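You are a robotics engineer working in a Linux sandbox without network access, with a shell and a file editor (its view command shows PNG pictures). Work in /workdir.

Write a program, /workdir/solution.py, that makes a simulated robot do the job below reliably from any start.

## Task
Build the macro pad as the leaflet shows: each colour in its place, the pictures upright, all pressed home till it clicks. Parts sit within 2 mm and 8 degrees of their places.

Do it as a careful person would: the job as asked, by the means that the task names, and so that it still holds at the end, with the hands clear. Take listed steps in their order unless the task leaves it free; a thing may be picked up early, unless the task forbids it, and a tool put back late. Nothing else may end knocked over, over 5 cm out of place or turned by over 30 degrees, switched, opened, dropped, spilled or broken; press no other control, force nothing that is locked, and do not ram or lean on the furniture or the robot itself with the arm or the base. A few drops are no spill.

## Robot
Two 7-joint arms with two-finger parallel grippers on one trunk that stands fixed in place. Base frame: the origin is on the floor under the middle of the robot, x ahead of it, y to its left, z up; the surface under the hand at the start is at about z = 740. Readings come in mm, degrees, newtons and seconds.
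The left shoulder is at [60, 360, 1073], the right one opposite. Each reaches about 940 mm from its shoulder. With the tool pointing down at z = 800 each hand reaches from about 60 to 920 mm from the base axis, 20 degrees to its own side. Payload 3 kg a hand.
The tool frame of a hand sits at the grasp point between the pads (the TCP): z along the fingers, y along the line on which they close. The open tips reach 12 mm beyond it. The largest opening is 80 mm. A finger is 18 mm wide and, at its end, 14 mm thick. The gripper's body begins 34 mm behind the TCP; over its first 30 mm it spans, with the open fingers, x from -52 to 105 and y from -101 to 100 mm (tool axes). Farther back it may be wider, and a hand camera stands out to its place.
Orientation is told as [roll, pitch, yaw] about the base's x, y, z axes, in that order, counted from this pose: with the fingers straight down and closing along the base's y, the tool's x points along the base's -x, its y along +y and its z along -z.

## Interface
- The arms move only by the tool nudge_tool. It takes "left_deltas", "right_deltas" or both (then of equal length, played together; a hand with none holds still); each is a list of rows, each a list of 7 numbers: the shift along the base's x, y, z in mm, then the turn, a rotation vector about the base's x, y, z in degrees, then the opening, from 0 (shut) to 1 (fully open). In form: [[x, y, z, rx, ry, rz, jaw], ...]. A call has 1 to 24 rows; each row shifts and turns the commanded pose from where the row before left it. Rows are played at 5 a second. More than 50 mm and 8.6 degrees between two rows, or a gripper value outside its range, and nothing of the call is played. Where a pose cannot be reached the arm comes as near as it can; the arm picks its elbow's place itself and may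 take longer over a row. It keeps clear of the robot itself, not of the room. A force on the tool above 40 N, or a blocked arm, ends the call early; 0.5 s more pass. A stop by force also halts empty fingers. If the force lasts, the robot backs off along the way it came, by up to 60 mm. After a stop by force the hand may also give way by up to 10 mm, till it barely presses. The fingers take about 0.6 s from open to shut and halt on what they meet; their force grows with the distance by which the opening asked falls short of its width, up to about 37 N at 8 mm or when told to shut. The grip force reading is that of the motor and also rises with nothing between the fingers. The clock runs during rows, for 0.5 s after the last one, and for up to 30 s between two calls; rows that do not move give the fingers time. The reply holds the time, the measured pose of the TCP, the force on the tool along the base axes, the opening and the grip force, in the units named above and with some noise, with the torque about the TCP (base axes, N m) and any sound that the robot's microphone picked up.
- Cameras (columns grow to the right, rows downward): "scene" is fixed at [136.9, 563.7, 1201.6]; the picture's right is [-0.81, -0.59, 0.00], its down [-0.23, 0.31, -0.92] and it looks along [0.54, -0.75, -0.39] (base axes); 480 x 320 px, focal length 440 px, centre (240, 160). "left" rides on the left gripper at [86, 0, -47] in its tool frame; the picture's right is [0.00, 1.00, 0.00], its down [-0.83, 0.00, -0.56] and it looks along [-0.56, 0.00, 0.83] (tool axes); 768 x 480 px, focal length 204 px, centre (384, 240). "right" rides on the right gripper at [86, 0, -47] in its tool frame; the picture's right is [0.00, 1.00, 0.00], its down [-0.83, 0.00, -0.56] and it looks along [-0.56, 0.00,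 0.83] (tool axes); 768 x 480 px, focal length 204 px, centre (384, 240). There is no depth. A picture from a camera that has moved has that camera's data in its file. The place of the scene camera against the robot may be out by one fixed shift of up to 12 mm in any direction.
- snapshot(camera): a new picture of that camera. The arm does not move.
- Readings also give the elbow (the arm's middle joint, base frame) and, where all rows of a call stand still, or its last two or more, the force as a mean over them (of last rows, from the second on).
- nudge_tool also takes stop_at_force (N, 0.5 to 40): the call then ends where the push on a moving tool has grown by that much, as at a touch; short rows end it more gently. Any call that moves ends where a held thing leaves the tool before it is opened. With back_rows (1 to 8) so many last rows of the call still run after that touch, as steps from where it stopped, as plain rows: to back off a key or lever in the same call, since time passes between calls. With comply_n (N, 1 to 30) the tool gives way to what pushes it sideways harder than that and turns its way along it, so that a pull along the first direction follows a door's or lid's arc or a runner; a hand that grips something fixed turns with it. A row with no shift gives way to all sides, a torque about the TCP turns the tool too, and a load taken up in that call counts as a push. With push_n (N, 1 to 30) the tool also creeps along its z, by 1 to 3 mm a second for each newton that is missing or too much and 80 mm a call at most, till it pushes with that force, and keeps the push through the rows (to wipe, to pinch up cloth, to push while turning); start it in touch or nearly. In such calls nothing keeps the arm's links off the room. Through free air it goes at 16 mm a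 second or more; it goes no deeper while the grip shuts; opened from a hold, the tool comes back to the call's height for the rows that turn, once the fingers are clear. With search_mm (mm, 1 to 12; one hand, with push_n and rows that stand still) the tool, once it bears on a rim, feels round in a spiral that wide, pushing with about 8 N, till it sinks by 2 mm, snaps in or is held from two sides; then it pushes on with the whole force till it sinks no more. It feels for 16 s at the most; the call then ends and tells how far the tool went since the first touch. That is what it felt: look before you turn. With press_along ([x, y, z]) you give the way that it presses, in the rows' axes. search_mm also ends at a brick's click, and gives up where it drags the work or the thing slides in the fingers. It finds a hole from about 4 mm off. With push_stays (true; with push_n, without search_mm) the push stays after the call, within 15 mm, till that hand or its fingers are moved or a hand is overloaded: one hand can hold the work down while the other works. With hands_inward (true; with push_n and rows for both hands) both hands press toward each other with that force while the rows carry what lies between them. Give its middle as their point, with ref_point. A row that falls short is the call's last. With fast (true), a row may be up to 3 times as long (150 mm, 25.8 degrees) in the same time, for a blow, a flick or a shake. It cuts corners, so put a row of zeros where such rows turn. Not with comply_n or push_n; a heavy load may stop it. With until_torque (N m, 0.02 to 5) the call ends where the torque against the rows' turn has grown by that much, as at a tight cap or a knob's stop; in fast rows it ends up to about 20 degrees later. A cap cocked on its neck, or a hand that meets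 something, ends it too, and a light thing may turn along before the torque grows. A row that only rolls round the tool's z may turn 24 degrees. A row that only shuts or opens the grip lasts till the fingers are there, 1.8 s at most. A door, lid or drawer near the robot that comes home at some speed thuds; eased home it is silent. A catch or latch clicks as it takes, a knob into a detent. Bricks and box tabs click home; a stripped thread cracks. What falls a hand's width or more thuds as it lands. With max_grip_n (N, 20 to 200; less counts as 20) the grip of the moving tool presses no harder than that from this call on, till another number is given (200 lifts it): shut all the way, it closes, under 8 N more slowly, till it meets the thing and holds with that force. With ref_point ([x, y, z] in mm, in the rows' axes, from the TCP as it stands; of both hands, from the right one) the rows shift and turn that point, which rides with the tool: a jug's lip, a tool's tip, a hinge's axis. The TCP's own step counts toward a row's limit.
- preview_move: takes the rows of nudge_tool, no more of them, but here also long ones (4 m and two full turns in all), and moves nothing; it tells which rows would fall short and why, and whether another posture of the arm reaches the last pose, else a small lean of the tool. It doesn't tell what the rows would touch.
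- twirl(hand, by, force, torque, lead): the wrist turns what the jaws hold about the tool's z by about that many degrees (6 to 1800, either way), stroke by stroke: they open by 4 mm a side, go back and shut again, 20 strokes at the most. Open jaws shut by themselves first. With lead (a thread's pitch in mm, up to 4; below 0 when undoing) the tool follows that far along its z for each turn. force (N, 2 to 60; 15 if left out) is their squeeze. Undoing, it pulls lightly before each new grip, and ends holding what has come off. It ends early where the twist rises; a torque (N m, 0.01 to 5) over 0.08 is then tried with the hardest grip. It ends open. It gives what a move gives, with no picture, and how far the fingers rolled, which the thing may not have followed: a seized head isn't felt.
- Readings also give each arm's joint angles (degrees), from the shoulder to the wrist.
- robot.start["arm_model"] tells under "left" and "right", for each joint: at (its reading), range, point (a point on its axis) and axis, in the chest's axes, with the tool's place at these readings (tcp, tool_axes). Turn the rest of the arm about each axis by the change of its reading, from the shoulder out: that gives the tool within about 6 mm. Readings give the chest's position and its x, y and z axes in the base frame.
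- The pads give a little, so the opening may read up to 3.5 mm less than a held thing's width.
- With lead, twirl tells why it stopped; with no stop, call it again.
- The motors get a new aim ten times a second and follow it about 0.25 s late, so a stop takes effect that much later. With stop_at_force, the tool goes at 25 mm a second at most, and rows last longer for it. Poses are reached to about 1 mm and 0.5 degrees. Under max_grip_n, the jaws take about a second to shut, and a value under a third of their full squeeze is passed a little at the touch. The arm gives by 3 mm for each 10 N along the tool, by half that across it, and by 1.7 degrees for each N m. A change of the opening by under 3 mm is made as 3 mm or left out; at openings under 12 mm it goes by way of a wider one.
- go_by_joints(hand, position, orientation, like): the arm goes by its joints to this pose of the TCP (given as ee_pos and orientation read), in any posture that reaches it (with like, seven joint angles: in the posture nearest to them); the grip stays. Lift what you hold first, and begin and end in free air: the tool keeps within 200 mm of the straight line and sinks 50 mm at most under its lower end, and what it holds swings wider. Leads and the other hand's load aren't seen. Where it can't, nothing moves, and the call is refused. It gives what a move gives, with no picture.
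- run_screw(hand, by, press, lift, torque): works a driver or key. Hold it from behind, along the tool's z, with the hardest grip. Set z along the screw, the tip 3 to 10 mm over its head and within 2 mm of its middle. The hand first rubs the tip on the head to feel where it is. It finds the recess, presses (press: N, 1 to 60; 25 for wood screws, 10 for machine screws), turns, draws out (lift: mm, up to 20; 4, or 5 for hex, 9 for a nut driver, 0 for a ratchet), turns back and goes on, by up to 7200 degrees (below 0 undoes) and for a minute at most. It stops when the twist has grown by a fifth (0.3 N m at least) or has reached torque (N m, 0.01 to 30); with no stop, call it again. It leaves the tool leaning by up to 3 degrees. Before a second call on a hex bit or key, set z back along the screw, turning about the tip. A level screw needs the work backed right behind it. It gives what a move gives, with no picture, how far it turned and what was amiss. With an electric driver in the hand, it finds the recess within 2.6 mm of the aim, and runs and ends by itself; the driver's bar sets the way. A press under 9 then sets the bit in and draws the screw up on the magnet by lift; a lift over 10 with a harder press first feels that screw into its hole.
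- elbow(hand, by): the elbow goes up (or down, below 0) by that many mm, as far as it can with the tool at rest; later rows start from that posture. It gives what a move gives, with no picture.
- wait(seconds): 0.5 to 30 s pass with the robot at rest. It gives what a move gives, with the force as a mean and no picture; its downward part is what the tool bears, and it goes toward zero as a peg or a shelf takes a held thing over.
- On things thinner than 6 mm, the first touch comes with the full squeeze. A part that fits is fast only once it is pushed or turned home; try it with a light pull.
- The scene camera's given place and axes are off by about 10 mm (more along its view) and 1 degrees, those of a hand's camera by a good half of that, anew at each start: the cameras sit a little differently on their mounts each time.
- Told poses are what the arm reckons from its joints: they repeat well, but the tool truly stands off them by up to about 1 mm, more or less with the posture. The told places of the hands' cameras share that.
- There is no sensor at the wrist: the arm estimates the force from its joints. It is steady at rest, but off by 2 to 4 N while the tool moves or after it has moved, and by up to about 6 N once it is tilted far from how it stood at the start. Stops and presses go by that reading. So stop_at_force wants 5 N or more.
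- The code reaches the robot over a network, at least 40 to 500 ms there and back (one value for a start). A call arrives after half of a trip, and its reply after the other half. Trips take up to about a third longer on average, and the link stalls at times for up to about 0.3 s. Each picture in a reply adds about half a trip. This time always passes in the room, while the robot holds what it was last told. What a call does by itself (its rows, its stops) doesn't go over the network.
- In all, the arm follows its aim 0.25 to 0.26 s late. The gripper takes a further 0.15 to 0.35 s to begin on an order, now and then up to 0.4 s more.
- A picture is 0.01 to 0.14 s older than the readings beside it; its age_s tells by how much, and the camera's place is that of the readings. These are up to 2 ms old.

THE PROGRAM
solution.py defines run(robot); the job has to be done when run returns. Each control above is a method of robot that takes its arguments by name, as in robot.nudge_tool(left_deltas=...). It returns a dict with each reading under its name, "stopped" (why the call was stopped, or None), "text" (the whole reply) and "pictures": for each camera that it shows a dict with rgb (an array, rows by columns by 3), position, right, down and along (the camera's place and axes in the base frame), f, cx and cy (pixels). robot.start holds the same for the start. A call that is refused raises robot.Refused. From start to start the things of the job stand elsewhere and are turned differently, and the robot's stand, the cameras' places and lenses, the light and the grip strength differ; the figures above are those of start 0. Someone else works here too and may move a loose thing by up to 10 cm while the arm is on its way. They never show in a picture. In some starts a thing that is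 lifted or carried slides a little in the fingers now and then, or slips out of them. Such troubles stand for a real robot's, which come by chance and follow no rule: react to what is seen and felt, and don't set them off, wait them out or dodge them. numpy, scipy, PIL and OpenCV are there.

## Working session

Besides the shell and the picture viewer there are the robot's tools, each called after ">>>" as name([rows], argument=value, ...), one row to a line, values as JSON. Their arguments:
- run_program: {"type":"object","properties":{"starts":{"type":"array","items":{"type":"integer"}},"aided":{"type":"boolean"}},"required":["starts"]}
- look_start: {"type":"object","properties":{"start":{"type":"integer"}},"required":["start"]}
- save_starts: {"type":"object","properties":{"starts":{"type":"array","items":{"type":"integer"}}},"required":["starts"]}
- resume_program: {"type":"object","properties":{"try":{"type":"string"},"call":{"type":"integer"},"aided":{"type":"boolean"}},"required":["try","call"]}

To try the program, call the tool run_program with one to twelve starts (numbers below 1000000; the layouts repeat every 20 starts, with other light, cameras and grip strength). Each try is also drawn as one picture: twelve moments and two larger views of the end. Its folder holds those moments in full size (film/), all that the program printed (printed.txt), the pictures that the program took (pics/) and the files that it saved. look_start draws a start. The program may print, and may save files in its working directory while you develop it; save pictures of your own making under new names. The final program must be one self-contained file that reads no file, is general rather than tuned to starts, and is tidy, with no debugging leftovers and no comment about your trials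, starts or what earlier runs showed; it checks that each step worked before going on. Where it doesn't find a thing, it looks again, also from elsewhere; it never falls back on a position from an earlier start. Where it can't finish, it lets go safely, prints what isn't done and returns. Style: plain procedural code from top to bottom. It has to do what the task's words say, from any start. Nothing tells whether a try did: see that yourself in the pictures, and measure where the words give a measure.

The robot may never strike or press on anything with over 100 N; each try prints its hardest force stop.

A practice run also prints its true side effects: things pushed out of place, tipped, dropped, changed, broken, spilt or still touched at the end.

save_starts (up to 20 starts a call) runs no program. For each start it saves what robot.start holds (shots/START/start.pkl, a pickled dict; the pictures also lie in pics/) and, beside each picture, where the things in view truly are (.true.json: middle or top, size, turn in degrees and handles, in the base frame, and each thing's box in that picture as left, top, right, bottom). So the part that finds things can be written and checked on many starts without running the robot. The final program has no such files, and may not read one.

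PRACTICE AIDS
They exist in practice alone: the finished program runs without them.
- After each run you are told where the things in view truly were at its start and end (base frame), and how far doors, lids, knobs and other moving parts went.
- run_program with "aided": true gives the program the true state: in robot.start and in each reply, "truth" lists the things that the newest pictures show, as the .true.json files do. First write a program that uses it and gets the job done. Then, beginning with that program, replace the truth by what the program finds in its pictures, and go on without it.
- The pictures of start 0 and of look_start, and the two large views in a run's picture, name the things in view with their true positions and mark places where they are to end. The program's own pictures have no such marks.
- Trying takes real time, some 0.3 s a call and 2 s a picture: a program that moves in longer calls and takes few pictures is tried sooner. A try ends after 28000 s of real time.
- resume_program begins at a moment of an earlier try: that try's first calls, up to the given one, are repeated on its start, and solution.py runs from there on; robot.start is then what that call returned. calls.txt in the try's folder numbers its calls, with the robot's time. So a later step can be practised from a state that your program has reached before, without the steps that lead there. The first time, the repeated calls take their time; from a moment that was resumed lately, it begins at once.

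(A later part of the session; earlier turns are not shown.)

>>> run_program(starts=[49,41], aided=true)

```text
start 49: the program ran to its end; ended at 2205 s after 1336 calls; force stops 0; side effects: none; picture: runs/032_start49/film.png
truly, at the start (base frame, mm): circuit board middle [553.0, 165.0, 775.0], turned -90.0 degrees; switch plate middle [651.0, 165.0, 761.0], turned -90.0 degrees; volume knob middle [682.0, 52.0, 756.0], turned 118.0 degrees; red switch middle [621.0, -181.0, 763.0], turned -54.0 degrees; orange play keycap middle [585.0, -183.0, 753.0], turned 130.0 degrees; yellow switch middle [747.0, -135.0, 749.0], turned 107.0 degrees; teal camera keycap middle [490.0, -259.0, 751.0], turned 69.0 degrees; blue switch middle [502.0, -59.0, 757.0], turned 59.0 degrees; white bell keycap middle [502.0, -14.0, 753.0], turned -168.0 degrees; green switch middle [537.0, -266.0, 757.0], turned 94.0 degrees; red microphone keycap middle [491.0, 55.0, 752.0], turned 119.0 degrees; white switch middle [564.0, -219.0, 757.0], turned 112.0 degrees; pink heart keycap middle [482.0, -170.0, 749.0], turned -111.0 degrees; purple switch middle [748.0, -24.0, 749.0], turned -16.0 degrees; black flash keycap middle [488.0, -120.0, 750.0], turned -95.0 degrees; macro pad base middle [580.0, -30.0, 760.0], turned -90.0 degrees
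truly, at the end (base frame, mm): circuit board middle [580.0, -30.0, 777.0], turned -90.0 degrees; switch plate middle [580.0, -30.0, 768.0], turned -90.0 degrees; volume knob middle [580.0, -76.0, 785.0], turned 116.0 degrees; orange play keycap middle [595.0, 16.0, 782.0], turned -91.0 degrees; yellow switch middle [595.0, -14.0, 772.0], turned -180.0 degrees; teal camera keycap middle [595.0, -14.0, 782.0], turned -90.0 degrees; blue switch middle [595.0, -44.0, 772.0], turned 90.0 degrees; white bell keycap middle [595.0, -44.0, 782.0], turned -90.0 degrees; red microphone keycap middle [565.0, 16.0, 782.0], turned -90.0 degrees; pink heart keycap middle [565.0, -14.0, 782.0], turned -89.0 degrees; purple switch middle [565.0, -44.0, 772.0], turned 0.0 degrees; black flash keycap middle [565.0, -44.0, 782.0], turned -90.0 degrees; teal t-shirt middle [630.0, 720.0, 742.0], its own corners (two of the hem, then the upper outer ends) [[262.0, 969.0, 742.0], [263.0, 471.0, 742.0], [812.0, 358.0, 741.0], [811.0, 1083.0, 741.0]], the middle of its top edge [943.0, 720.0, 742.0], 100% lying open; blue lead middle [770.0, -811.0, 743.0]; blue plug middle [874.0, -785.0, 747.0], turned -90.0 degrees
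The macro pad is built, with every part pressed home.

start 41: the program ran to its end; ended at 2246 s after 1406 calls; force stops 0; side effects: none; picture: runs/032_start41/film.png
truly, at the start (base frame, mm): circuit board middle [653.0, 215.0, 775.0], turned -90.0 degrees; switch plate middle [751.0, 215.0, 761.0], turned -90.0 degrees; volume knob middle [827.0, -80.0, 748.0], turned 77.0 degrees; red switch middle [686.0, -114.0, 757.0], turned 61.0 degrees; orange play keycap middle [610.0, -65.0, 753.0], turned -117.0 degrees; yellow switch middle [758.0, -32.0, 757.0], turned 68.0 degrees; teal camera keycap middle [610.0, -106.0, 753.0], turned 148.0 degrees; blue switch middle [580.0, -21.0, 749.0], turned -92.0 degrees; white bell keycap middle [577.0, -149.0, 745.0], turned 62.0 degrees; green switch middle [686.0, -77.0, 757.0], turned 94.0 degrees; red microphone keycap middle [822.0, -226.0, 751.0], turned 58.0 degrees; white switch middle [775.0, -233.0, 757.0], turned -16.0 degrees; pink heart keycap middle [575.0, -232.0, 745.0], turned -104.0 degrees; purple switch middle [752.0, -190.0, 756.0], turned -61.0 degrees; black flash keycap middle [718.0, -239.0, 753.0], turned 25.0 degrees; macro pad base middle [680.0, 20.0, 760.0], turned -90.0 degrees
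truly, at the end (base frame, mm): circuit board middle [668.0, 28.0, 780.0], turned -89.0 degrees; switch plate middle [751.0, 215.0, 761.0], turned -90.0 degrees; volume knob middle [827.0, -80.0, 748.0], turned 77.0 degrees; red switch middle [686.0, -114.0, 757.0], turned 61.0 degrees; orange play keycap middle [610.0, -65.0, 753.0], turned -117.0 degrees; yellow switch middle [758.0, -32.0, 757.0], turned 68.0 degrees; teal camera keycap middle [610.0, -106.0, 753.0], turned 148.0 degrees; blue switch middle [541.0, 63.0, 748.0], turned -128.0 degrees; white bell keycap middle [577.0, -149.0, 745.0], turned 62.0 degrees; green switch middle [686.0, -77.0, 757.0], turned 94.0 degrees; red microphone keycap middle [822.0, -226.0, 751.0], turned 58.0 degrees; white switch middle [775.0, -233.0, 757.0], turned -16.0 degrees; pink heart keycap middle [575.0, -232.0, 745.0], turned -104.0 degrees; purple switch middle [752.0, -190.0, 756.0], turned -61.0 degrees; black flash keycap middle [718.0, -239.0, 753.0], turned 25.0 degrees; teal t-shirt middle [730.0, 770.0, 742.0], its own corners (two of the hem, then the upper outer ends) [[362.0, 1019.0, 742.0], [363.0, 521.0, 742.0], [912.0, 408.0, 741.0], [911.0, 1133.0, 741.0]], the middle of its top edge [1043.0, 771.0, 742.0], 100% lying open
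Not done: circuit board, switch plate, blue switch, purple switch, yellow switch, white switch, red switch, green switch, white bell keycap, black flash keycap, teal camera keycap, pink heart keycap, orange play keycap, red microphone keycap, volume knob
```

```bash
cd /workdir; ./L 032_start49; ./L 032_start41
```

```text
032_start49  survey missing []@228
228 circuit boar: E L d2.3 w57.1 E+[0.5 0.3 0.8] P13
263 switch plate: E L d3.3 w57.9 E+[-0.3 -0.1 0.6] P23
301 blue switch: E L d2.6 w14.6 HELD[0.2 -0.2 -0.7]t9 E+[0. 0. 1.2] P10
335 purple switc: E R d2.6 w14.7 STOP@354 E+[0.2 0.2 0.8] P9
370 yellow switc: E R d2.6 w14.7 E-FAIL@395+[0.1 0.1 0.] survey missing []@538 E+[0.4 0.4 1.4] P11
551 white switch: E R d2.6 s4 w20.8 E+[0.3 -0. 1.2] P10
586 red switch: E R d2.6 w14.6 HELD[0.2 -0.3 -1.]t6 E+[-0.2 0.1 0.5] P9
620 green switch: E R d2.6 s-4 w20.9 HELD[0.6 -0.2 -1.6]t2 E+[0.1 0.2 0.8] P8
655 white bell k: E R d1.5 w17.4 E+[0.3 0.2 0.7] P14
690 black flash : Et38 R(3,48) ASIDE9 w17.4 STOP@705 E flash True E R d0.7 w17.4 E+[0.3 -0.2 0.4] P14
765 teal camera : Et33 R(-13,0) ASIDE-24 w17.6 E R d0.7 w17.4 E+[-0.5 0. 0.7] P14
818 pink heart k: E R ASIDE0 w17.4 HELD[-3.1 -1.8 -0.1]t2 E R d0.7 s4 w24.2 E+[0.2 -0.1 0.6] P14
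870 orange play : E R d1.5 w17.4 E+[0.3 0.5 0.7] P13
908 red micropho: Et32 R(18,0) ASIDE-21 w17.4 HELD[0.1 -0.4 0.1]t8 STOP@924 E R d1.5 s-4 w24.3 E+[0.3 0.3 0.6] P12
962 volume knob: E-FAIL@966 survey missing []@1045 E-FAIL@1049 survey missing []@1128 E-FAIL@1133 survey missing []@1212 E-FAIL@1217 survey missing []@1300 E R d4 w22.1 E+[0.2 -0.1 1.7] P13 END cpu 242 real 1204@1336
032_start41  survey missing ['blue switch']@303 survey missing []@477
477 circuit boar: E L d2.3 w57.0 STOP@492!!stopped in row 7 (the held thing left the tool; the commanded pose is now the [1.9 0. HELD[12.6 -8.7 26.9]t6 NOT-SEATED@493 survey missing []@631 E-FAIL@635 ERR@635[0.4 3.8 0.6]t6 survey missing []@792 E-FAIL@796 ERR@796[0.2 -14.7 -10.5]t6 survey missing []@945 E-FAIL@949 ERR@949[0.2 1.4 0.6]t6 survey missing []@1083 E-FAIL@1087 ERR@1087[-0. -14.8 -10.4]t6 twisted [-26 -51 107 163 53 47 -77]@1206 twisted [-122 -46 101 127 57 57 -85]@1207 twisted [131 43 -67 153 35 39 -71]@1216 twisted [150 41 -72 162 41 42 -66]@1219 survey missing []@1248 E-FAIL@1252 ERR@1252[0.2 -14.9 -10.4]t6 survey missing []@1401 E-FAIL@1405 ERR@1405[0.1 -14.8 -10.2]t6 END cpu 592 real 1475@1406
```

```bash
cd /workdir; ls; wc -l src/*.py; cat src/a_head.py src/b_models.py
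```

```text
L
__pycache__
base1.py
build.sh
cal0.py
cal1.py
crop.py
dev
dev.py
ds.py
dv.py
e1.py
ed.py
lib0.py
mv0.py
ov.py
pics
resume.txt
runs
shots
show_truth.py
sol.py
sol_v1.py
solution.py
src
start0
t1.py
t10.py
t11.py
t12.py
t13.py
t14.py
t15.py
t16.py
t17.py
t18.py
t19.py
t2.py
t20.py
t21.py
t22.py
t23.py
t24.py
t25.py
t3.py
t4.py
t5.py
t6.py
t7.py
t8.py
t9.py
vis.py
  137 src/a_head.py
  158 src/b_models.py
  298 src/c_fit.py
  184 src/d_hand.py
  237 src/e_look.py
  157 src/f_plan.py
  201 src/g_work.py
 1372 total
"""Builds the macro pad: board, plate, switches, keycaps and knob, each pressed home.

The hand cameras are first calibrated on the ring printed on the pad's base. Things are then located
by fitting small solid models to pairs of pictures. Each part goes through one loop: look at it, then
press it home if it sits on its place, carry it there if it can be taken squarely, or else turn it
over on a free patch of the table.

Lengths are in mm, angles in degrees and forces in N. Poses are 4 x 4 matrices in the robot's base frame.
"""
from contextlib import suppress
from functools import lru_cache
from itertools import product
from types import SimpleNamespace

import cv2
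import numpy as np
from numpy.linalg import inv, lstsq, norm
from scipy.ndimage import gaussian_filter, maximum_filter
from scipy.optimize import least_squares, linear_sum_assignment
from scipy.spatial.transform import Rotation

# The leaflet's plan in the pad's frame (x toward the knob, y to the top of the pictures): place, switch,
# keycap and picture. This order leaves the most room for the fingers between the keys.
PLAN = [((14, 15), 'blue', 'white', 'bell'), ((14, -15), 'purple', 'black', 'flash'),
        ((-16, 15), 'yellow', 'teal', 'camera'), ((-16, -15), 'white', 'pink', 'heart'),
        ((-46, 15), 'red', 'orange', 'play'), ((-46, -15), 'green', 'red', 'microphone')]
KNOB_AT = (46, 0)
POSTS = [(-64, 21), (-64, -21), (65, 12), (65, -12)]
TABLE = 740
TABLE_EDGE = 250

# Colours as multiples of the grey of the mat that the kit lies on.
PALETTE = {
    'red': (1.03, .4, .36), 'yellow': (1.26, 1.01, .34), 'blue': (.37, .52, .87), 'green': (.45, .8, .49),
    'white': (1.25, 1.2, 1.14), 'purple': (.69, .47, .86), 'orange': (1.25, .67, .29), 'teal': (.32, .75, .73),
    'pink': (1.12, .68, .8), 'black': (.33, .33, .33), 'steel': (1.55, 1.52, 1.54), 'brass': (1.4, 1.07, .42),
    'slate': (.5, .49, .57), 'laminate': (.37, .67, .47), 'grey': (1, 1, 1), 'dim': (.55, .55, .55),
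    'wood': (1.34, 1.13, .86), 'paper': (1.2, 1.15, 1.1),
}
SYMBOLS = {
    'play': [(-2.9, 4.4), (-2.9, -4.4), (4.4, 0)],
    'camera': [(-5.1, 2.3), (-5.1, -2.3), (-4.5, -2.9), (1.3, -2.9), (1.9, -2.3), (1.9, -.5), (5.3, -3),
               (5.3, 3), (1.9, .5), (1.9, 2.3), (1.3, 2.9), (-4.5, 2.9)],
    'bell': [(0, 4.6), (-1.8, 3.8), (-2.6, 1.6), (-4.5, -2.6), (-.6, -2.6), (-1.1, -3.7), (0, -4.7),
             (1.1, -3.7), (.6, -2.6), (4.5, -2.6), (2.6, 1.6), (1.8, 3.8)],
    'microphone': [(0, 5.1), (-1.4, 4.5), (-2, 3.1), (-2, .1), (-.7, -1.6), (-.7, -3.9), (-3.1, -3.9),
                   (-3.1, -5.4), (3.1, -5.4), (3.1, -3.9), (.7, -3.9), (.7, -1.6), (2, .1), (2, 3.1), (1.4, 4.5)],
    'heart': [(0, 2.9), (-1.2, 4), (-3, 4.1), (-4.6, 2.7), (-4.5, .6), (0, -4.7), (4.5, .6), (4.6, 2.7),
              (3, 4.1), (1.2, 4)],
    'flash': [(1.9, 5.68), (-4.03, -.9), (-.66, -.87), (-1.9, -5.68), (4.03, 1.17), (.66, 1.13)],
}

# Per kind of part. rests: tilts at which it lies still. spins: turns about its axis at which it can be
# gripped. same: turns that leave it unchanged. width, waist: size and height of the gripped faces.
# depths: how far the finger tips may pass the waist. top: height of the face that is pressed.
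# proud: how far it stands above its place before it clicks; the board only rests on the posts.
# lead_in: the force that it may take to slide into place.
KINDS = {
    'board': SimpleNamespace(rests=(0,), spins=(0, 180), same=(0,), width=58, waist=-.8,
                             depths=(2.3, 1.5), top=0, proud=0, lead_in=9),
    'plate': SimpleNamespace(rests=(0,), spins=(0, 180), same=(0,), width=58, waist=-2,
                             depths=(3.3, 2.3, 1), top=0, proud=1.3, lead_in=9),
    'switch': SimpleNamespace(rests=(0, 31, 74, 98, 124, 140), spins=range(0, 360, 90), same=range(0, 360, 90),
                              width=15, waist=1.5, depths=(4, 2.6, 1.5), top=9, proud=1.3, lead_in=7),
    'cap': SimpleNamespace(rests=(0, 92, 112, 180), spins=range(0, 360, 90), same=(0,), width=18, waist=-2.5,
                           depths=(4, 2.5, 1.5, .7, 0), top=5.5, proud=1.2, lead_in=7),
    'knob': SimpleNamespace(rests=(0, 85, 180), spins=range(0, 360, 30), same=range(0, 360, 30), width=22,
                            waist=2, depths=(4, 2.5, 1, 0), top=8.5, proud=1.2, lead_in=16),
}
FLAT = ('mat', 'base', 'board', 'plate')
LEVELS = TABLE + np.array([0, 8, 15, 23, 31, 38])

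SIDE = {'left': 1, 'right': -1}
DOWN = np.diag([-1., 1, -1, 1])
RIGHTS_ITSELF = 40
TIP = 12
LENS = np.array([86, 0, -47])
GRIP = 20
LOOKOUTS = (600, 40), (570, 160), (560, -100), (500, 0)
rng = np.random.default_rng(0)


# ---------------------------------------------------------------- geometry

def shift(x=0, y=0, z=0):
    pose = np.eye(4)
    pose[:3, 3] = x, y, z
    return pose


def turn(roll=0, pitch=0, yaw=0):
    pose = np.eye(4)
    pose[:3, :3] = Rotation.from_euler('xyz', [roll, pitch, yaw], degrees=True).as_matrix()
    return pose


def nudged(poses, steps):
    """The poses, each shifted by steps[:3] and turned about its origin by the rotation vector steps[3:]."""
    out = np.broadcast_to(poses, steps.shape[:-1] + (4, 4)).copy()
    turns = Rotation.from_rotvec(steps[..., 3:].reshape(-1, 3), degrees=True).as_matrix()
    out[..., :3, :3] = turns.reshape(steps.shape[:-1] + (3, 3)) @ out[..., :3, :3]
    out[..., :3, 3] += steps[..., :3]
    return out


def apply(pose, points):
    return np.asarray(points, float) @ pose[:3, :3].T + pose[:3, 3]


def unit(vectors):
    return vectors / np.maximum(norm(vectors, axis=-1, keepdims=True), 1e-9)


def lattice(*axes):
    return np.array(list(product(*axes)), float)


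def tilt_of(poses):
    return np.degrees(np.arccos(np.clip(poses[..., 2, 2], -1, 1)))


def heading_of(pose):
    return np.degrees(np.arctan2(-pose[0, 1], pose[1, 1]))


def level(pose, height):
    return shift(*pose[:2, 3], height) @ turn(yaw=heading_of(pose))


def distance(a, b):
    return norm(a[:3, 3] - b[:3, 3])


def angle(a, b):
    return np.degrees(np.arccos(np.clip(((a[:3, :3] * b[:3, :3]).sum() - 1) / 2, -1, 1)))


# ---------------------------------------------------------------- models of the things

def polygon(radius, sides=4, at=(0, 0), stretch=(0, 0)):
    a = (np.arange(sides) + .5) * 2 * np.pi / sides
    ring = np.c_[np.cos(a), np.sin(a)]
    return ring * radius / np.cos(np.pi / sides) + np.sign(ring) * stretch + at


def solid(profile, sides=4, at=(0, 0), stretch=(0, 0)):
    """A stack of polygons; the profile lists (radius, height, colour of the band that follows)."""
    return SimpleNamespace(profile=profile, sides=sides, at=at, stretch=stretch)


def slab(length, width, low, high, colour, at=(0, 0), sides=4):
    r = min(length, width) / 2
    return solid([(0, low, colour), (r, low, colour), (r, high, colour), (0, high, None)],
                 sides, at, (length / 2 - r, width / 2 - r))


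def drawing(kind, symbol=None):
    """Solids and printed outlines of a thing. Flat things have their origin on top, parts in the middle."""
    keys = [key[0] for key in PLAN]
    post_holes = [(polygon(2.7, 12, at), 0, 'dim') for at in POSTS]
    if kind == 'mat':
        strips = [slab(122, 22, 0, 7, 'dim', (178, y)) for y in (22, 68)]
        rails = [slab(8, 40, 0, 13, 'dim', at) for at in product((-225, -165), (-52, 46))]
        return [slab(570, 220, -8, 0, 'grey')] + strips + rails, []
    if kind == 'base':
        body = solid([(0, -12, 'slate'), (35, -12, 'slate'), (35, -1.2, 'slate'), (33.8, 0, 'slate'), (0, 0, None)],
                     stretch=(41, 0))
        posts = [slab(d, d, 0, z, 'brass', at, 6) for at in POSTS for d, z in ((8.6, 4), (4.4, 12))]
        return [body] + posts, [(polygon(13.2, 24, KNOB_AT), 0, 'orange'), (polygon(9.9, 24, KNOB_AT), 0, 'slate')]
    if kind == 'board':
        encoder = [slab(12, 12, 0, 6.5, 'steel', KNOB_AT), slab(6, 6, 6.5, 24.4, 'steel', KNOB_AT, 10)]
        prints = [(polygon(r, 4, at), 0, ink) for at in keys for r, ink in ((7.3, 'white'), (6.7, 'laminate'))]
        return [slab(140, 58, -1.6, 0, 'laminate')] + encoder, prints + post_holes
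    if kind == 'plate':
        holes = [(polygon(7.05, 4, at), 0, 'dim') for at in keys + [KNOB_AT]]
        return [slab(140, 58, -1.5, 0, 'brass')], holes + post_holes
    if kind == 'switch':
        housing = solid([(0, -6, 'black'), (6, -6, 'black'), (6.95, -3.6, 'black'), (6.95, -1.1, 'body'),
                         (7.7, -1.1, 'body'), (7.25, 3.2, 'body'), (5.7, 5.5, 'body'), (3.3, 5.5, 'black'),
                         (0, 5.5, None)])
        pin = solid([(0, -9, 'black'), (1, -9, 'black'), (1.9, -8, 'black'), (1.9, -6, None)], 10)
        return [housing, pin, slab(4, 1.2, 5.5, 9, 'body'), slab(1.2, 4, 5.5, 9, 'body')], []
    if kind == 'cap':
        shell = solid([(0, 0, 'body'), (2.3, 0, 'body'), (2.3, -3.5, 'body'), (8, -3.5, 'body'), (8, -5.5, 'body'),
                       (8.9, -5.5, 'body'), (8.8, .9, 'body'), (7, 5.5, 'body'), (0, 5.5, None)])
        return [shell], [(SYMBOLS[symbol], 5.5, 'black' if symbol in ('heart', 'bell') else 'white')]
    return [solid([(0, 0, 'black'), (3.2, 0, 'black'), (3.2, -8.5, 'body'), (10.7, -8.5, 'knurl'),
                   (10.7, 4.6, 'body'), (11, 4.6, 'body'), (10.6, 8.5, 'body'), (0, 8.5, None)], 24)], []


def rings_of(body):
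    return [np.c_[polygon(r, body.sides, body.at, body.stretch), np.full(body.sides, z)] for r, z, _ in body.profile]


def inside(solids, points):
    hit = np.zeros(points.shape[:-1], bool)
    for body in solids:
        outline = np.array([band[:2] for band in body.profile], float)
        outline = np.vstack([(0, outline[0, 1]), outline, (0, outline[-1, 1])])
        low = outline[:, 1].min() - .2
        section = np.zeros((int(np.ptp(outline[:, 1]) * 10) + 6, int(outline[:, 0].max() * 10) + 4), np.uint8)
        cv2.fillPoly(section, [np.round((outline - (0, low)) * 10).astype(np.int32)], 1)
        x, y = (np.abs(points[..., i] - body.at[i]) - body.stretch[i] for i in (0, 1))
        radius = np.maximum(x, y) if body.sides == 4 else np.hypot(x, y)
        hit |= section[np.clip((points[..., 2] - low) * 10 + .5, 0, section.shape[0] - 1).astype(int),
                       np.clip(radius * 10 + .5, 0, section.shape[1] - 1).astype(int)] > 0
    return hit


def faces_and_edges(solids, prints):
    faces, edges = [], []
    for body in solids:
        rings, below = rings_of(body), None
        for a, b, (_, _, colour) in zip(rings, rings[1:], body.profile):
            a2, b2 = np.roll(a, -1, 0), np.roll(b, -1, 0)
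            normal = unit(np.cross(b2 - a, b - a2))
            for k in range(body.sides):
                faces.append((a[k], a2[k], b[k], b2[k], normal[k], colour))
                edges.append((a[k], b[k], normal[k], normal[k - 1], .3 * (colour == 'knurl')))
                if below:
                    edges.append((a[k], a2[k], normal[k], below[0][k], colour != below[1]))
            below = normal, colour
    up = np.array([0, 0, 1.])
    for outline, z, _ in prints:
        ring = np.c_[outline, np.full(len(outline), z)]
        edges += [(a, b, up, up, 1) for a, b in zip(ring, np.roll(ring, -1, 0))]
    return faces, [edge for edge in edges if edge[4] or edge[2] @ edge[3] < .999]


def direction_bin(d):
    rise = np.arctan2(d[..., 2], np.hypot(d[..., 0], d[..., 1])) / np.pi + .5
    heading = np.arctan2(d[..., 1], d[..., 0]) / (2 * np.pi) + .5
    return np.minimum(rise * 18, 17).astype(int) * 24 + np.minimum(heading * 24, 23).astype(int)


@lru_cache(None)
def model(kind, symbol=None):
    """Points spread over a thing's faces and edges, with how much each shows from every direction."""
    solids, prints = drawing(kind, symbol)
    faces, edges = faces_and_edges(solids, prints)
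    rise, heading = (lattice(np.arange(-85, 90, 10), np.arange(-172.5, 180, 15)) * np.pi / 180).T
    sights = np.c_[np.cos(rise) * np.cos(heading), np.cos(rise) * np.sin(heading), np.sin(rise)]
    areas = np.array([norm(np.cross(f[3] - f[0], f[2] - f[1])) / 2 for f in faces])
    lengths = np.array([norm(e[1] - e[0]) for e in edges])
    samples = []
    for i in range(1600):
        sizes = lengths if i % 2 else areas
        ends = np.cumsum(sizes)
        at = (i // 2 * .6180339887) % 1 * ends[-1]
        k = np.searchsorted(ends, at, 'right')
        u = (ends[k] - at) / sizes[k]
        if i % 2:
            a, b, n1, n2, marked = edges[k]
            facing = (sights @ n1 > 0) * 1 + (sights @ n2 > 0)
            strength = np.choose(facing, [0, 1, max(marked, .5 * (n1 @ n2 < .95))])
            weight = 2.5 * ends[-1] * strength * norm(np.cross(sights, unit(b - a)), axis=1)
            samples.append((a + u * (b - a), unit(n1 + n2), unit(b - a), None, weight))
            continue
        a, a2, b, b2, normal, colour = faces[k]
        w1, w2 = norm(a2 - a), norm(b2 - b)
        v = u if abs(w1 - w2) < 1e-6 else (np.sqrt(w1 ** 2 + u * (w2 ** 2 - w1 ** 2)) - w1) / (w2 - w1)
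        across = (i // 2 * .7548776662) % 1
        point = (1 - v) * (a + across * (a2 - a)) + v * (b + across * (b2 - b))
        weight = ends[-1] * np.maximum(sights @ normal, 0) * (kind not in FLAT)
        for outline, z, ink in prints:
            if abs(point[2] - z) < .01 and cv2.pointPolygonTest(np.float32(outline), tuple(point[:2]), False) > 0:
                colour, weight = ink, 3 * weight
        samples.append((point, normal, np.zeros(3), colour, weight))
    points, normals, tangents, colours, weights = zip(*samples)
    points, weights = np.float32(points), np.float32(weights).T.copy()
    for reach in (0, .4, .8, 1.5, 2.5, 4, 6, 8, 11):
        weights[inside(solids, np.float32(points + .15 * np.array(normals) + reach * sights[:, None]))] = 0
    names = sorted(set(colours) - {None})
    corners = [np.vstack(rings_of(body)) for body in solids]
    return SimpleNamespace(points=points, tangents=np.float32(tangents), weights=weights, colours=names,
                           layers=np.array([8 + names.index(c) if c else -1 for c in colours]),
                           corners=np.unique(np.vstack(corners).round(3), axis=0),
                           boxes=[(shift(*(c.max(0) + c.min(0)) / 2), np.ptp(c, axis=0) / 2) for c in corners])


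def new_thing(name, kind, colour=None, symbol=None, place=(0, 0, 0)):
    return SimpleNamespace(name=name, kind=kind, colour=colour, symbol=symbol, shape=model(kind, symbol),
                           place=shift(*place), pose=None, home=False, legible=symbol != 'flash')


def list_parts():
    """The parts in the leaflet's order, each with its place in the pad's frame."""
    parts = [new_thing('circuit board', 'board', place=(0, 0, 5.6)),
             new_thing('switch plate', 'plate', place=(0, 0, 10.8))]
    parts += [new_thing(f'{colour} switch', 'switch', colour, place=(*at, 12)) for at, colour, _, _ in PLAN]
    parts += [new_thing(f'{colour} {symbol} keycap', 'cap', colour, symbol, (*at, 22.5))
              for at, _, colour, symbol in PLAN]
    return parts + [new_thing('volume knob', 'knob', 'steel', place=(*KNOB_AT, 25.5))]
```

```bash
cd /workdir; cat src/c_fit.py
```

```text
# ---------------------------------------------------------------- fitting models to pictures

def project(view, points):
    q = (np.asarray(points) - view.pose[:3, 3]) @ view.pose[:3, :3]
    return q[..., :2] / np.maximum(q[..., 2:], 1) * view.focal + view.centre


def colour_bin(rgb):
    r, g, b = np.moveaxis(np.log(np.maximum(rgb, 0) + .06), -1, 0)
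    cell = np.stack([(r - g) / .04 + 32, (b - g) / .04 + 40, (r + g + b) / .36 + 22])
    return np.ravel_multi_index(cell.astype(int), (70, 64, 30), mode='clip')


def colour_density(bins):
    counts = np.bincount(bins.ravel(), minlength=70 * 64 * 30).reshape(70, 64, 30)
    return gaussian_filter(np.float32(counts / bins.size), .8, truncate=3).ravel()


@lru_cache(None)
def paint_density(colour):
    """How a paint can look, given changes of saturation, of light and the warm shade near the table."""
    n, paint = 60000, np.log(PALETTE[colour])
    logs = paint + (paint - paint.mean()) * rng.normal(0, .2, (n, 1)) + rng.normal(0, .25, (n, 1))
    logs -= rng.exponential(1, (n, 1)) * (.19, .22, .27)
    return colour_density(colour_bin(np.exp(logs) + rng.normal(0, .01, (n, 3))))


def window(view, centre, radius):
    """The part of a view that shows a ball around centre, with its edges in eight directions."""
    uv = project(view, centre + radius * unit(lattice(*[(-1, 0, 1)] * 3)))
    size = np.array(view.image.shape[1::-1])
    u0, v0 = np.clip(uv.min(0), 0, size - 8).astype(int)
    u1, v1 = np.clip(uv.max(0), (u0 + 8, v0 + 8), size).astype(int)
    rgb = view.image[v0:v1, u0:u1]
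    logs = cv2.GaussianBlur(np.log(rgb + .15), (0, 0), .5)
    du, dv = cv2.Scharr(logs, -1, 1, 0) / 32, cv2.Scharr(logs, -1, 0, 1) / 32
    edges, noise = [], .015 ** 2
    for a in np.arange(8) * np.pi / 8:
        across = ((dv * np.cos(a) - du * np.sin(a)) ** 2).mean(2)
        along = ((du * np.cos(a) + dv * np.sin(a)) ** 2).mean(2)
        edges.append(np.log((across + noise) / (1.5 * along + noise)).clip(0) / 2 - .25)
    lens = np.array([[view.focal, 0, view.centre[0] - u0 + 1], [0, view.focal, view.centre[1] - v0 + 1], [0, 0, 1]])
    bins = colour_bin(rgb)
    return SimpleNamespace(eye=view.pose[:3, 3], matrix=lens @ inv(view.pose)[:3], edges=edges, bins=bins,
                           usual=colour_density(bins)[bins] + 2e-5,
                           scale=view.focal / max((centre - view.pose[:3, 3]) @ view.pose[:3, 2], 40))


def evidence(win, colour):
    """Per pixel, the log odds that it shows this paint. Steel mirrors anything, so nothing counts against it."""
    odds = np.log(.85 * paint_density(colour)[win.bins] / win.usual + .15)
    return np.float32(odds.clip(0, 1) if colour == 'steel' else odds.clip(None, 1.5))


def layers_for(thing, wins, blur):
    """Each window with its edge and colour evidence, blurred by so many mm and stacked into one image."""
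    colours = [thing.colour if c in ('body', 'knurl') else c for c in thing.shape.colours]
    stacks = []
    for win in wins:
        layers = [np.float32(a) for a in win.edges] + [evidence(win, c) for c in colours]
        if blur:
            size = 2 * int(blur * win.scale * .7 + .5) + 1
            layers[:8] = [cv2.dilate(a, np.ones((size, size))) for a in layers[:8]]
            layers = [cv2.GaussianBlur(a, (0, 0), blur * win.scale) for a in layers]
        stacks.append((win, np.vstack([np.pad(a, 1) for a in layers])))
    return stacks


def merits(shape, stacks, seeds, poses, count):
    """How well the pictures support each of poses[i], all near seeds[i], judged by count model points."""
    points, total = shape.points[:count], 0
    homogeneous = np.float32(np.c_[points, np.ones(count)].T)
    for win, stack in stacks:
        eye = np.float32(np.einsum('sji,sj->si', seeds[:, :3, :3], win.eye - seeds[:, :3, 3]))
        weight = shape.weights[direction_bin(eye[:, None] - points), np.arange(count)]
        camera = np.float32(win.matrix @ seeds)
        q, t = camera @ homogeneous, camera[:, :, :3] @ shape.tangents[:count].T
        slant = np.arctan2(t[:, 1] * q[:, 2] - q[:, 1] * t[:, 2], t[:, 0] * q[:, 2] - q[:, 0] * t[:, 2])
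        layer = np.where(shape.layers[:count] < 0, np.round(slant * (8 / np.pi)) % 8, shape.layers[:count])
        q = np.float32(win.matrix @ poses) @ homogeneous
        depth, height = np.maximum(q[:, :, 2], 1), win.bins.shape[0] + 2
        u = q[:, :, 0] / depth
        v = np.clip(q[:, :, 1] / depth, 0, height - 1) + np.float32(layer * height)[:, None]
        found = cv2.remap(stack, u.reshape(-1, count), v.reshape(-1, count), cv2.INTER_LINEAR).reshape(u.shape)
        total = total + (found @ weight[:, :, None])[..., 0]
    sunk = TABLE - 1 - poses[..., 2, 3] - (poses[..., 2, :3] @ shape.corners.T).min(-1)
    overturned = np.clip(.5 - poses[..., 2, 2], 0, None)
    return total * 2 / count / len(stacks) - 30 * sunk.clip(0) - 35 * overturned


def climb(shape, stacks, seeds, spread, rounds, tries, count=1600):
    """Improves all seeds at once by random search with a self-adapting spread; returns the best first."""
    cover = np.tile(np.diag(np.square(spread) + 1e-12), (len(seeds), 1, 1))
    share = np.log(tries // 4 + .5) - np.log(np.arange(1, tries // 4 + 1))
    share /= share.sum()
    for _ in range(rounds):
        steps = rng.normal(size=(len(seeds), tries // 2, 6)) @ np.linalg.cholesky(cover).transpose(0, 2, 1)
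        steps = np.concatenate([steps, -steps], 1)
        order = np.argsort(-merits(shape, stacks, seeds, nudged(seeds[:, None], steps), count), 1)
        best = np.take_along_axis(steps, order[:, :tries // 4, None], 1)
        seeds = nudged(seeds, share @ best)
        cover = .4 * cover + .6 * np.einsum('k,ski,skj->sij', share, best, best)
    merit = merits(shape, stacks, seeds, seeds[:, None], count)[:, 0]
    order = np.argsort(-merit)
    return seeds[order], merit[order]


@lru_cache(None)
def attitudes(kind, resting):
    """Orientations to start from: those in which a part lies on a level surface, or all."""
    period = {'switch': 90, 'cap': 360, 'knob': 1}[kind]
    if resting:
        return np.array([turn(yaw=heading) @ turn(pitch=tilt) @ turn(yaw=spin) for tilt in KINDS[kind].rests
                         for heading in range(0, 360 if tilt % 180 else period, 10)
                         for spin in range(0, period if tilt % 180 else 1, 90)])
    rings = [(tilt, round(20 * np.sin(np.radians(tilt)))) for tilt in range(18, 180, 18)]
    return np.array([turn(yaw=360 * k / n) @ turn(pitch=tilt) @ turn(yaw=spin)
                     for tilt, n in rings for k in range(n) for spin in range(0, period, 18)])


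def leaders(poses, n):
    """The first n distinct poses of each band of tilt."""
    bands = {}
    for pose, band in zip(poses, np.digitize(tilt_of(poses), (15, 52, 86, 105, 132))):
        rivals = bands.setdefault(band, [])
        if len(rivals) < n and all(distance(pose, r) > 2 or angle(pose, r) > 14 for r in rivals):
            rivals.append(pose)
    return np.concatenate(list(bands.values()))


def blob_centres(wins, colour, near):
    """For each height over the table, where near that spot the colour shows most; and how strongly."""
    steps = np.arange(-16, 17)
    grid = lattice(TABLE + np.arange(60), near[0] + steps, near[1] + steps, [1])[:, (1, 2, 0, 3)].reshape(60, -1, 4)
    total = 0
    for win in wins:
        blob = cv2.GaussianBlur(evidence(win, colour).clip(0), (0, 0), 5 * win.scale)
        q = grid @ win.matrix.T
        total = total + cv2.remap(blob, np.float32(q[..., :2] / q[..., 2:] - 1), None, cv2.INTER_LINEAR)
    return grid[np.arange(len(grid)), total.argmax(1), :3], total.max() / len(wins)


def fit_part(part, wins, near):
    """Pose and merit of a small part. A leaning pose must fit clearly better than the best resting one."""
    shape, found = part.shape, []
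    centres, _ = blob_centres(wins, part.colour, near)
    coarse, medium, fine = (layers_for(part, wins, blur) for blur in (1, .4, 0))
    for resting in (True, False):
        seeds = attitudes(part.kind, resting)
        heights = np.add.outer(LEVELS - TABLE, -(seeds[:, 2, :3] @ shape.corners.T).min(1))
        seeds = np.tile(seeds, (len(LEVELS), 1, 1))
        seeds[:, :3, 3] = centres[np.int32(heights.ravel() + .5)]
        spread = np.array([1, 1, 1, 0, 0, 5] if resting else [1, 1, 1, 5, 5, 5])
        seeds, _ = climb(shape, coarse, seeds, spread, 0, 4, 160)
        seeds, _ = climb(shape, coarse, leaders(seeds, 24), spread * 1.5, 4, 16, 300)
        seeds, _ = climb(shape, medium, leaders(seeds, 5), spread * .8, 6, 24, 500)
        seeds = leaders(seeds, 1)
        if part.kind == 'cap':
            seeds = np.concatenate([seeds @ turn(yaw=spin) for spin in (0, 90, 180, 270)])
        seeds, _ = climb(shape, fine, seeds, spread * .5, 5, 32, 800)
        seeds, merit = climb(shape, fine, seeds[:3], spread * .25, 10, 48)
        found.append((seeds[0], merit[0]))
    return found[int(found[1][1] > found[0][1] + 90)]


def fit_flat(thing, views, guesses):
    """Pose of a flat thing within some mm of one of the guesses, and the mean strength of its edges there."""
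    radius = norm(thing.shape.corners, axis=1).max()
    wins = [window(view, guesses[0][:3, 3], 1.2 * radius) for view in views]
    spread = np.array([1, 1, 1, 0, 0, 75 / radius])
    seeds = np.concatenate([nudged(guess, rng.normal(size=(6, 6)) * spread * 1.5) for guess in guesses])
    for blur, keep in ((1.5, None), (.6, 12), (0, 3)):
        stacks = layers_for(thing, wins, blur)
        seeds, merit = climb(thing.shape, stacks, seeds[:keep], spread * (blur + .25), 10, 24)
    evenly = [(win, np.ones_like(stack)) for win, stack in stacks]
    return seeds[0], merit[0] / max(merits(thing.shape, evenly, seeds[:1], seeds[:1, None], 1600)[0, 0], 1)


def flash_vote(view, pose):
    """About 1 if the flash stands as in pose and -1 if on its head: its waist is a little off its middle."""
    x, y = np.meshgrid(np.arange(-56, 57) / 8, np.arange(-56, 57) / 8)
    outline = np.float32(SYMBOLS['flash'])
    depth = np.reshape([cv2.pointPolygonTest(outline, point, True) for point in zip(x.flat, y.flat)], x.shape)
    ink = gaussian_filter(np.clip(depth * 8 + .5, 0, 1), 2.4)
    even, odd = (ink + ink[::-1, ::-1]) / 2, (ink - ink[::-1, ::-1]) / 2
    dy, dx = np.gradient(even, 1 / 8)
    near = np.maximum(depth, depth[::-1, ::-1]) > -1.2
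    plane = np.c_[x[near], y[near], np.ones(near.sum())]
    blurs = np.transpose([term[near] for term in (*np.gradient(dx), np.gradient(dy)[0], even * (1 - even))])
    terms = np.c_[even[near], odd[near], dx[near, None] * plane, dy[near, None] * plane, plane, blurs]
    grey, warp = view.image.mean(2), np.diag([1, 1, KINDS['cap'].top])
    for _ in range(8):
        uv = np.float32(project(view, apply(pose, plane @ warp.T)))
        fit, misfit = lstsq(terms, cv2.remap(grey, uv[None], None, cv2.INTER_CUBIC)[0], rcond=None)[:2]
        if fit[0] < .1:
            return 0
        warp[:2] -= fit[2:8].reshape(2, 3) / fit[0]
    return np.clip(fit[1] / fit[0], -2, 2) if misfit[0] < len(terms) * (.1 * fit[0]) ** 2 else 0


# ---------------------------------------------------------------- views from above

def plane_points(frame, half, step):
    x, y = np.meshgrid(*(np.arange(-h, h + step / 2, step) for h in half))
    return apply(frame, np.dstack([x, y, 0 * x]))


def top_view(view, frame, half, step):
    """A view mapped onto the frame's x-y plane, with a weight that favours steep, unhidden sight."""
    points = plane_points(frame, half, step)
    uv = np.float32(project(view, points))
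    steep = unit(view.pose[:3, 3] - points)[..., 2] ** 8
    return (cv2.remap(view.image, uv, None, cv2.INTER_LINEAR, borderMode=cv2.BORDER_REPLICATE),
            np.float32(steep * (cv2.remap(view.free, uv, None, cv2.INTER_LINEAR) > .99)))


def mosaic(views, frame, half, step):
    layers = [top_view(view, frame, half, step) for view in views]
    total = sum(weight for _, weight in layers)
    image = sum(image * weight[..., None] for image, weight in layers) / (total[..., None] + 1e-12)
    image[total == 0] = np.median(image[total > 0], 0) if total.any() else 1
    return image


def sketch(kind, ground, step):
    """How a flat thing looks from above, with a margin of the ground it lies on."""
    solids, prints = drawing(kind)
    half = np.ceil((np.abs(model(kind).corners[:, :2]).max(0) + 8) / step).astype(int)
    image = np.full((*(8 * half[::-1] + 4), 3), PALETTE[ground], np.float32)
    shapes = [(np.vstack(rings_of(body))[:, :2], body.profile[0][2]) for body in solids]
    for outline, colour in shapes + [(outline, ink) for outline, _, ink in prints]:
        corners = np.int32(np.round((np.array(outline) / step + half) * 4 + 1.5))
        cv2.fillConvexPoly(image, cv2.convexHull(corners), PALETTE[colour])
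    return cv2.resize(image, None, fx=.25, fy=.25, interpolation=cv2.INTER_AREA)


def match_from_above(views, template, frame, half, step, headings):
    """The pose within the frame's plane at which the template fits best, and the correlation there."""
    image = np.log(mosaic(views, frame, (half, half), step) + .15)
    template, middle = np.log(template + .15), (len(image) - 1) / 2
    mix = np.float32(3 * np.eye(3) - 2 / 3)
    image, template = (cv2.GaussianBlur(a @ mix, (0, 0), .8) for a in (image, template))
    best = None, -1
    for heading in headings:
        turned = cv2.warpAffine(image, cv2.getRotationMatrix2D((middle, middle), float(heading), 1), image.shape[:2],
                                borderMode=cv2.BORDER_REPLICATE)
        _, fit, _, corner = cv2.minMaxLoc(cv2.matchTemplate(turned, template, cv2.TM_CCOEFF_NORMED))
        if fit > best[1]:
            at = (corner + (np.array(template.shape[1::-1]) - 1) / 2 - middle) * step
            best = frame @ turn(yaw=heading) @ shift(*at), fit
    return best


def spot_flat(views, kind, around, half):
    """Rough pose of a flat thing that lies any way round near a point, and the correlation there."""
    step, ground = (4, 'wood') if kind == 'mat' else (2, 'grey')
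    rough, fine = sketch(kind, ground, step), sketch(kind, ground, step / 2)
    pose, _ = match_from_above(views, rough, shift(*around), half, step, range(0, 360, 6))
    matches = [match_from_above(views, fine, shift(z=z) @ pose, (max(rough.shape) / 2 + 16) * step, step / 2,
                                np.arange(-12, 12.1, 1)) for z in ((0,) if kind == 'mat' else (-12, 0, 12, 24))]
    return max(matches, key=lambda match: match[1])


def find_flat(thing, views, around, half):
    pose, _ = spot_flat(views, thing.kind, around, half)
    return fit_flat(thing, views, [pose, pose @ turn(yaw=180)])


def find_leaflet(views, mat):
    """Frame on the leaflet's lower edge, y pointing away from the robot: where wood gives way to paper."""
    best, strongest = None, -np.inf
    for heading in range(-110, -69):
        frame = shift(mat[0, 3] + 215, mat[1, 3], TABLE) @ turn(yaw=heading)
        image = np.log(mosaic(views, frame, (400, 84), 2) + .1)
        warmth = image[..., 0] - image[..., 2]
        wood = np.percentile(warmth, 75)
        paper = np.clip((wood - warmth) / .25, 0, 1) * (warmth > wood - .6)
        rise = cv2.blur(paper[6:] - paper[:-6], (211, 3), borderType=cv2.BORDER_CONSTANT)
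        row, column = np.unravel_index(rise.argmax(), rise.shape)
        if rise.max() > strongest:
            best, strongest = frame @ shift(2 * column - 400, 2 * row - 78), rise.max()
    return best if strongest > .3 else shift(mat[0, 3] + 170, mat[1, 3], TABLE) @ turn(yaw=-90)


def oddness(views, mat):
    """Points all over the work area, and how much each differs from its surroundings in all four directions."""
    half = int(mat[0, 3] + 240 - TABLE_EDGE) // 2, 440
    frame = shift(TABLE_EDGE + half[0], mat[1, 3], TABLE + 11)
    total, weights = 0, 1e-4
    for view in views:
        image, weight = top_view(view, frame, half, 2)
        image = cv2.GaussianBlur(np.log(image + .15), (0, 0), .6)
        contrast = np.min([np.median([norm(image - np.roll(image, way * n, axis), axis=2) for n in (10, 14, 18)], 0)
                           for way in (1, -1) for axis in (0, 1)], 0)
        total, weights = total + weight * contrast.clip(0, .6), weights + weight
    return plane_points(frame, half, 2)[10:-10, 10:-10], (total / weights)[10:-10, 10:-10]
```

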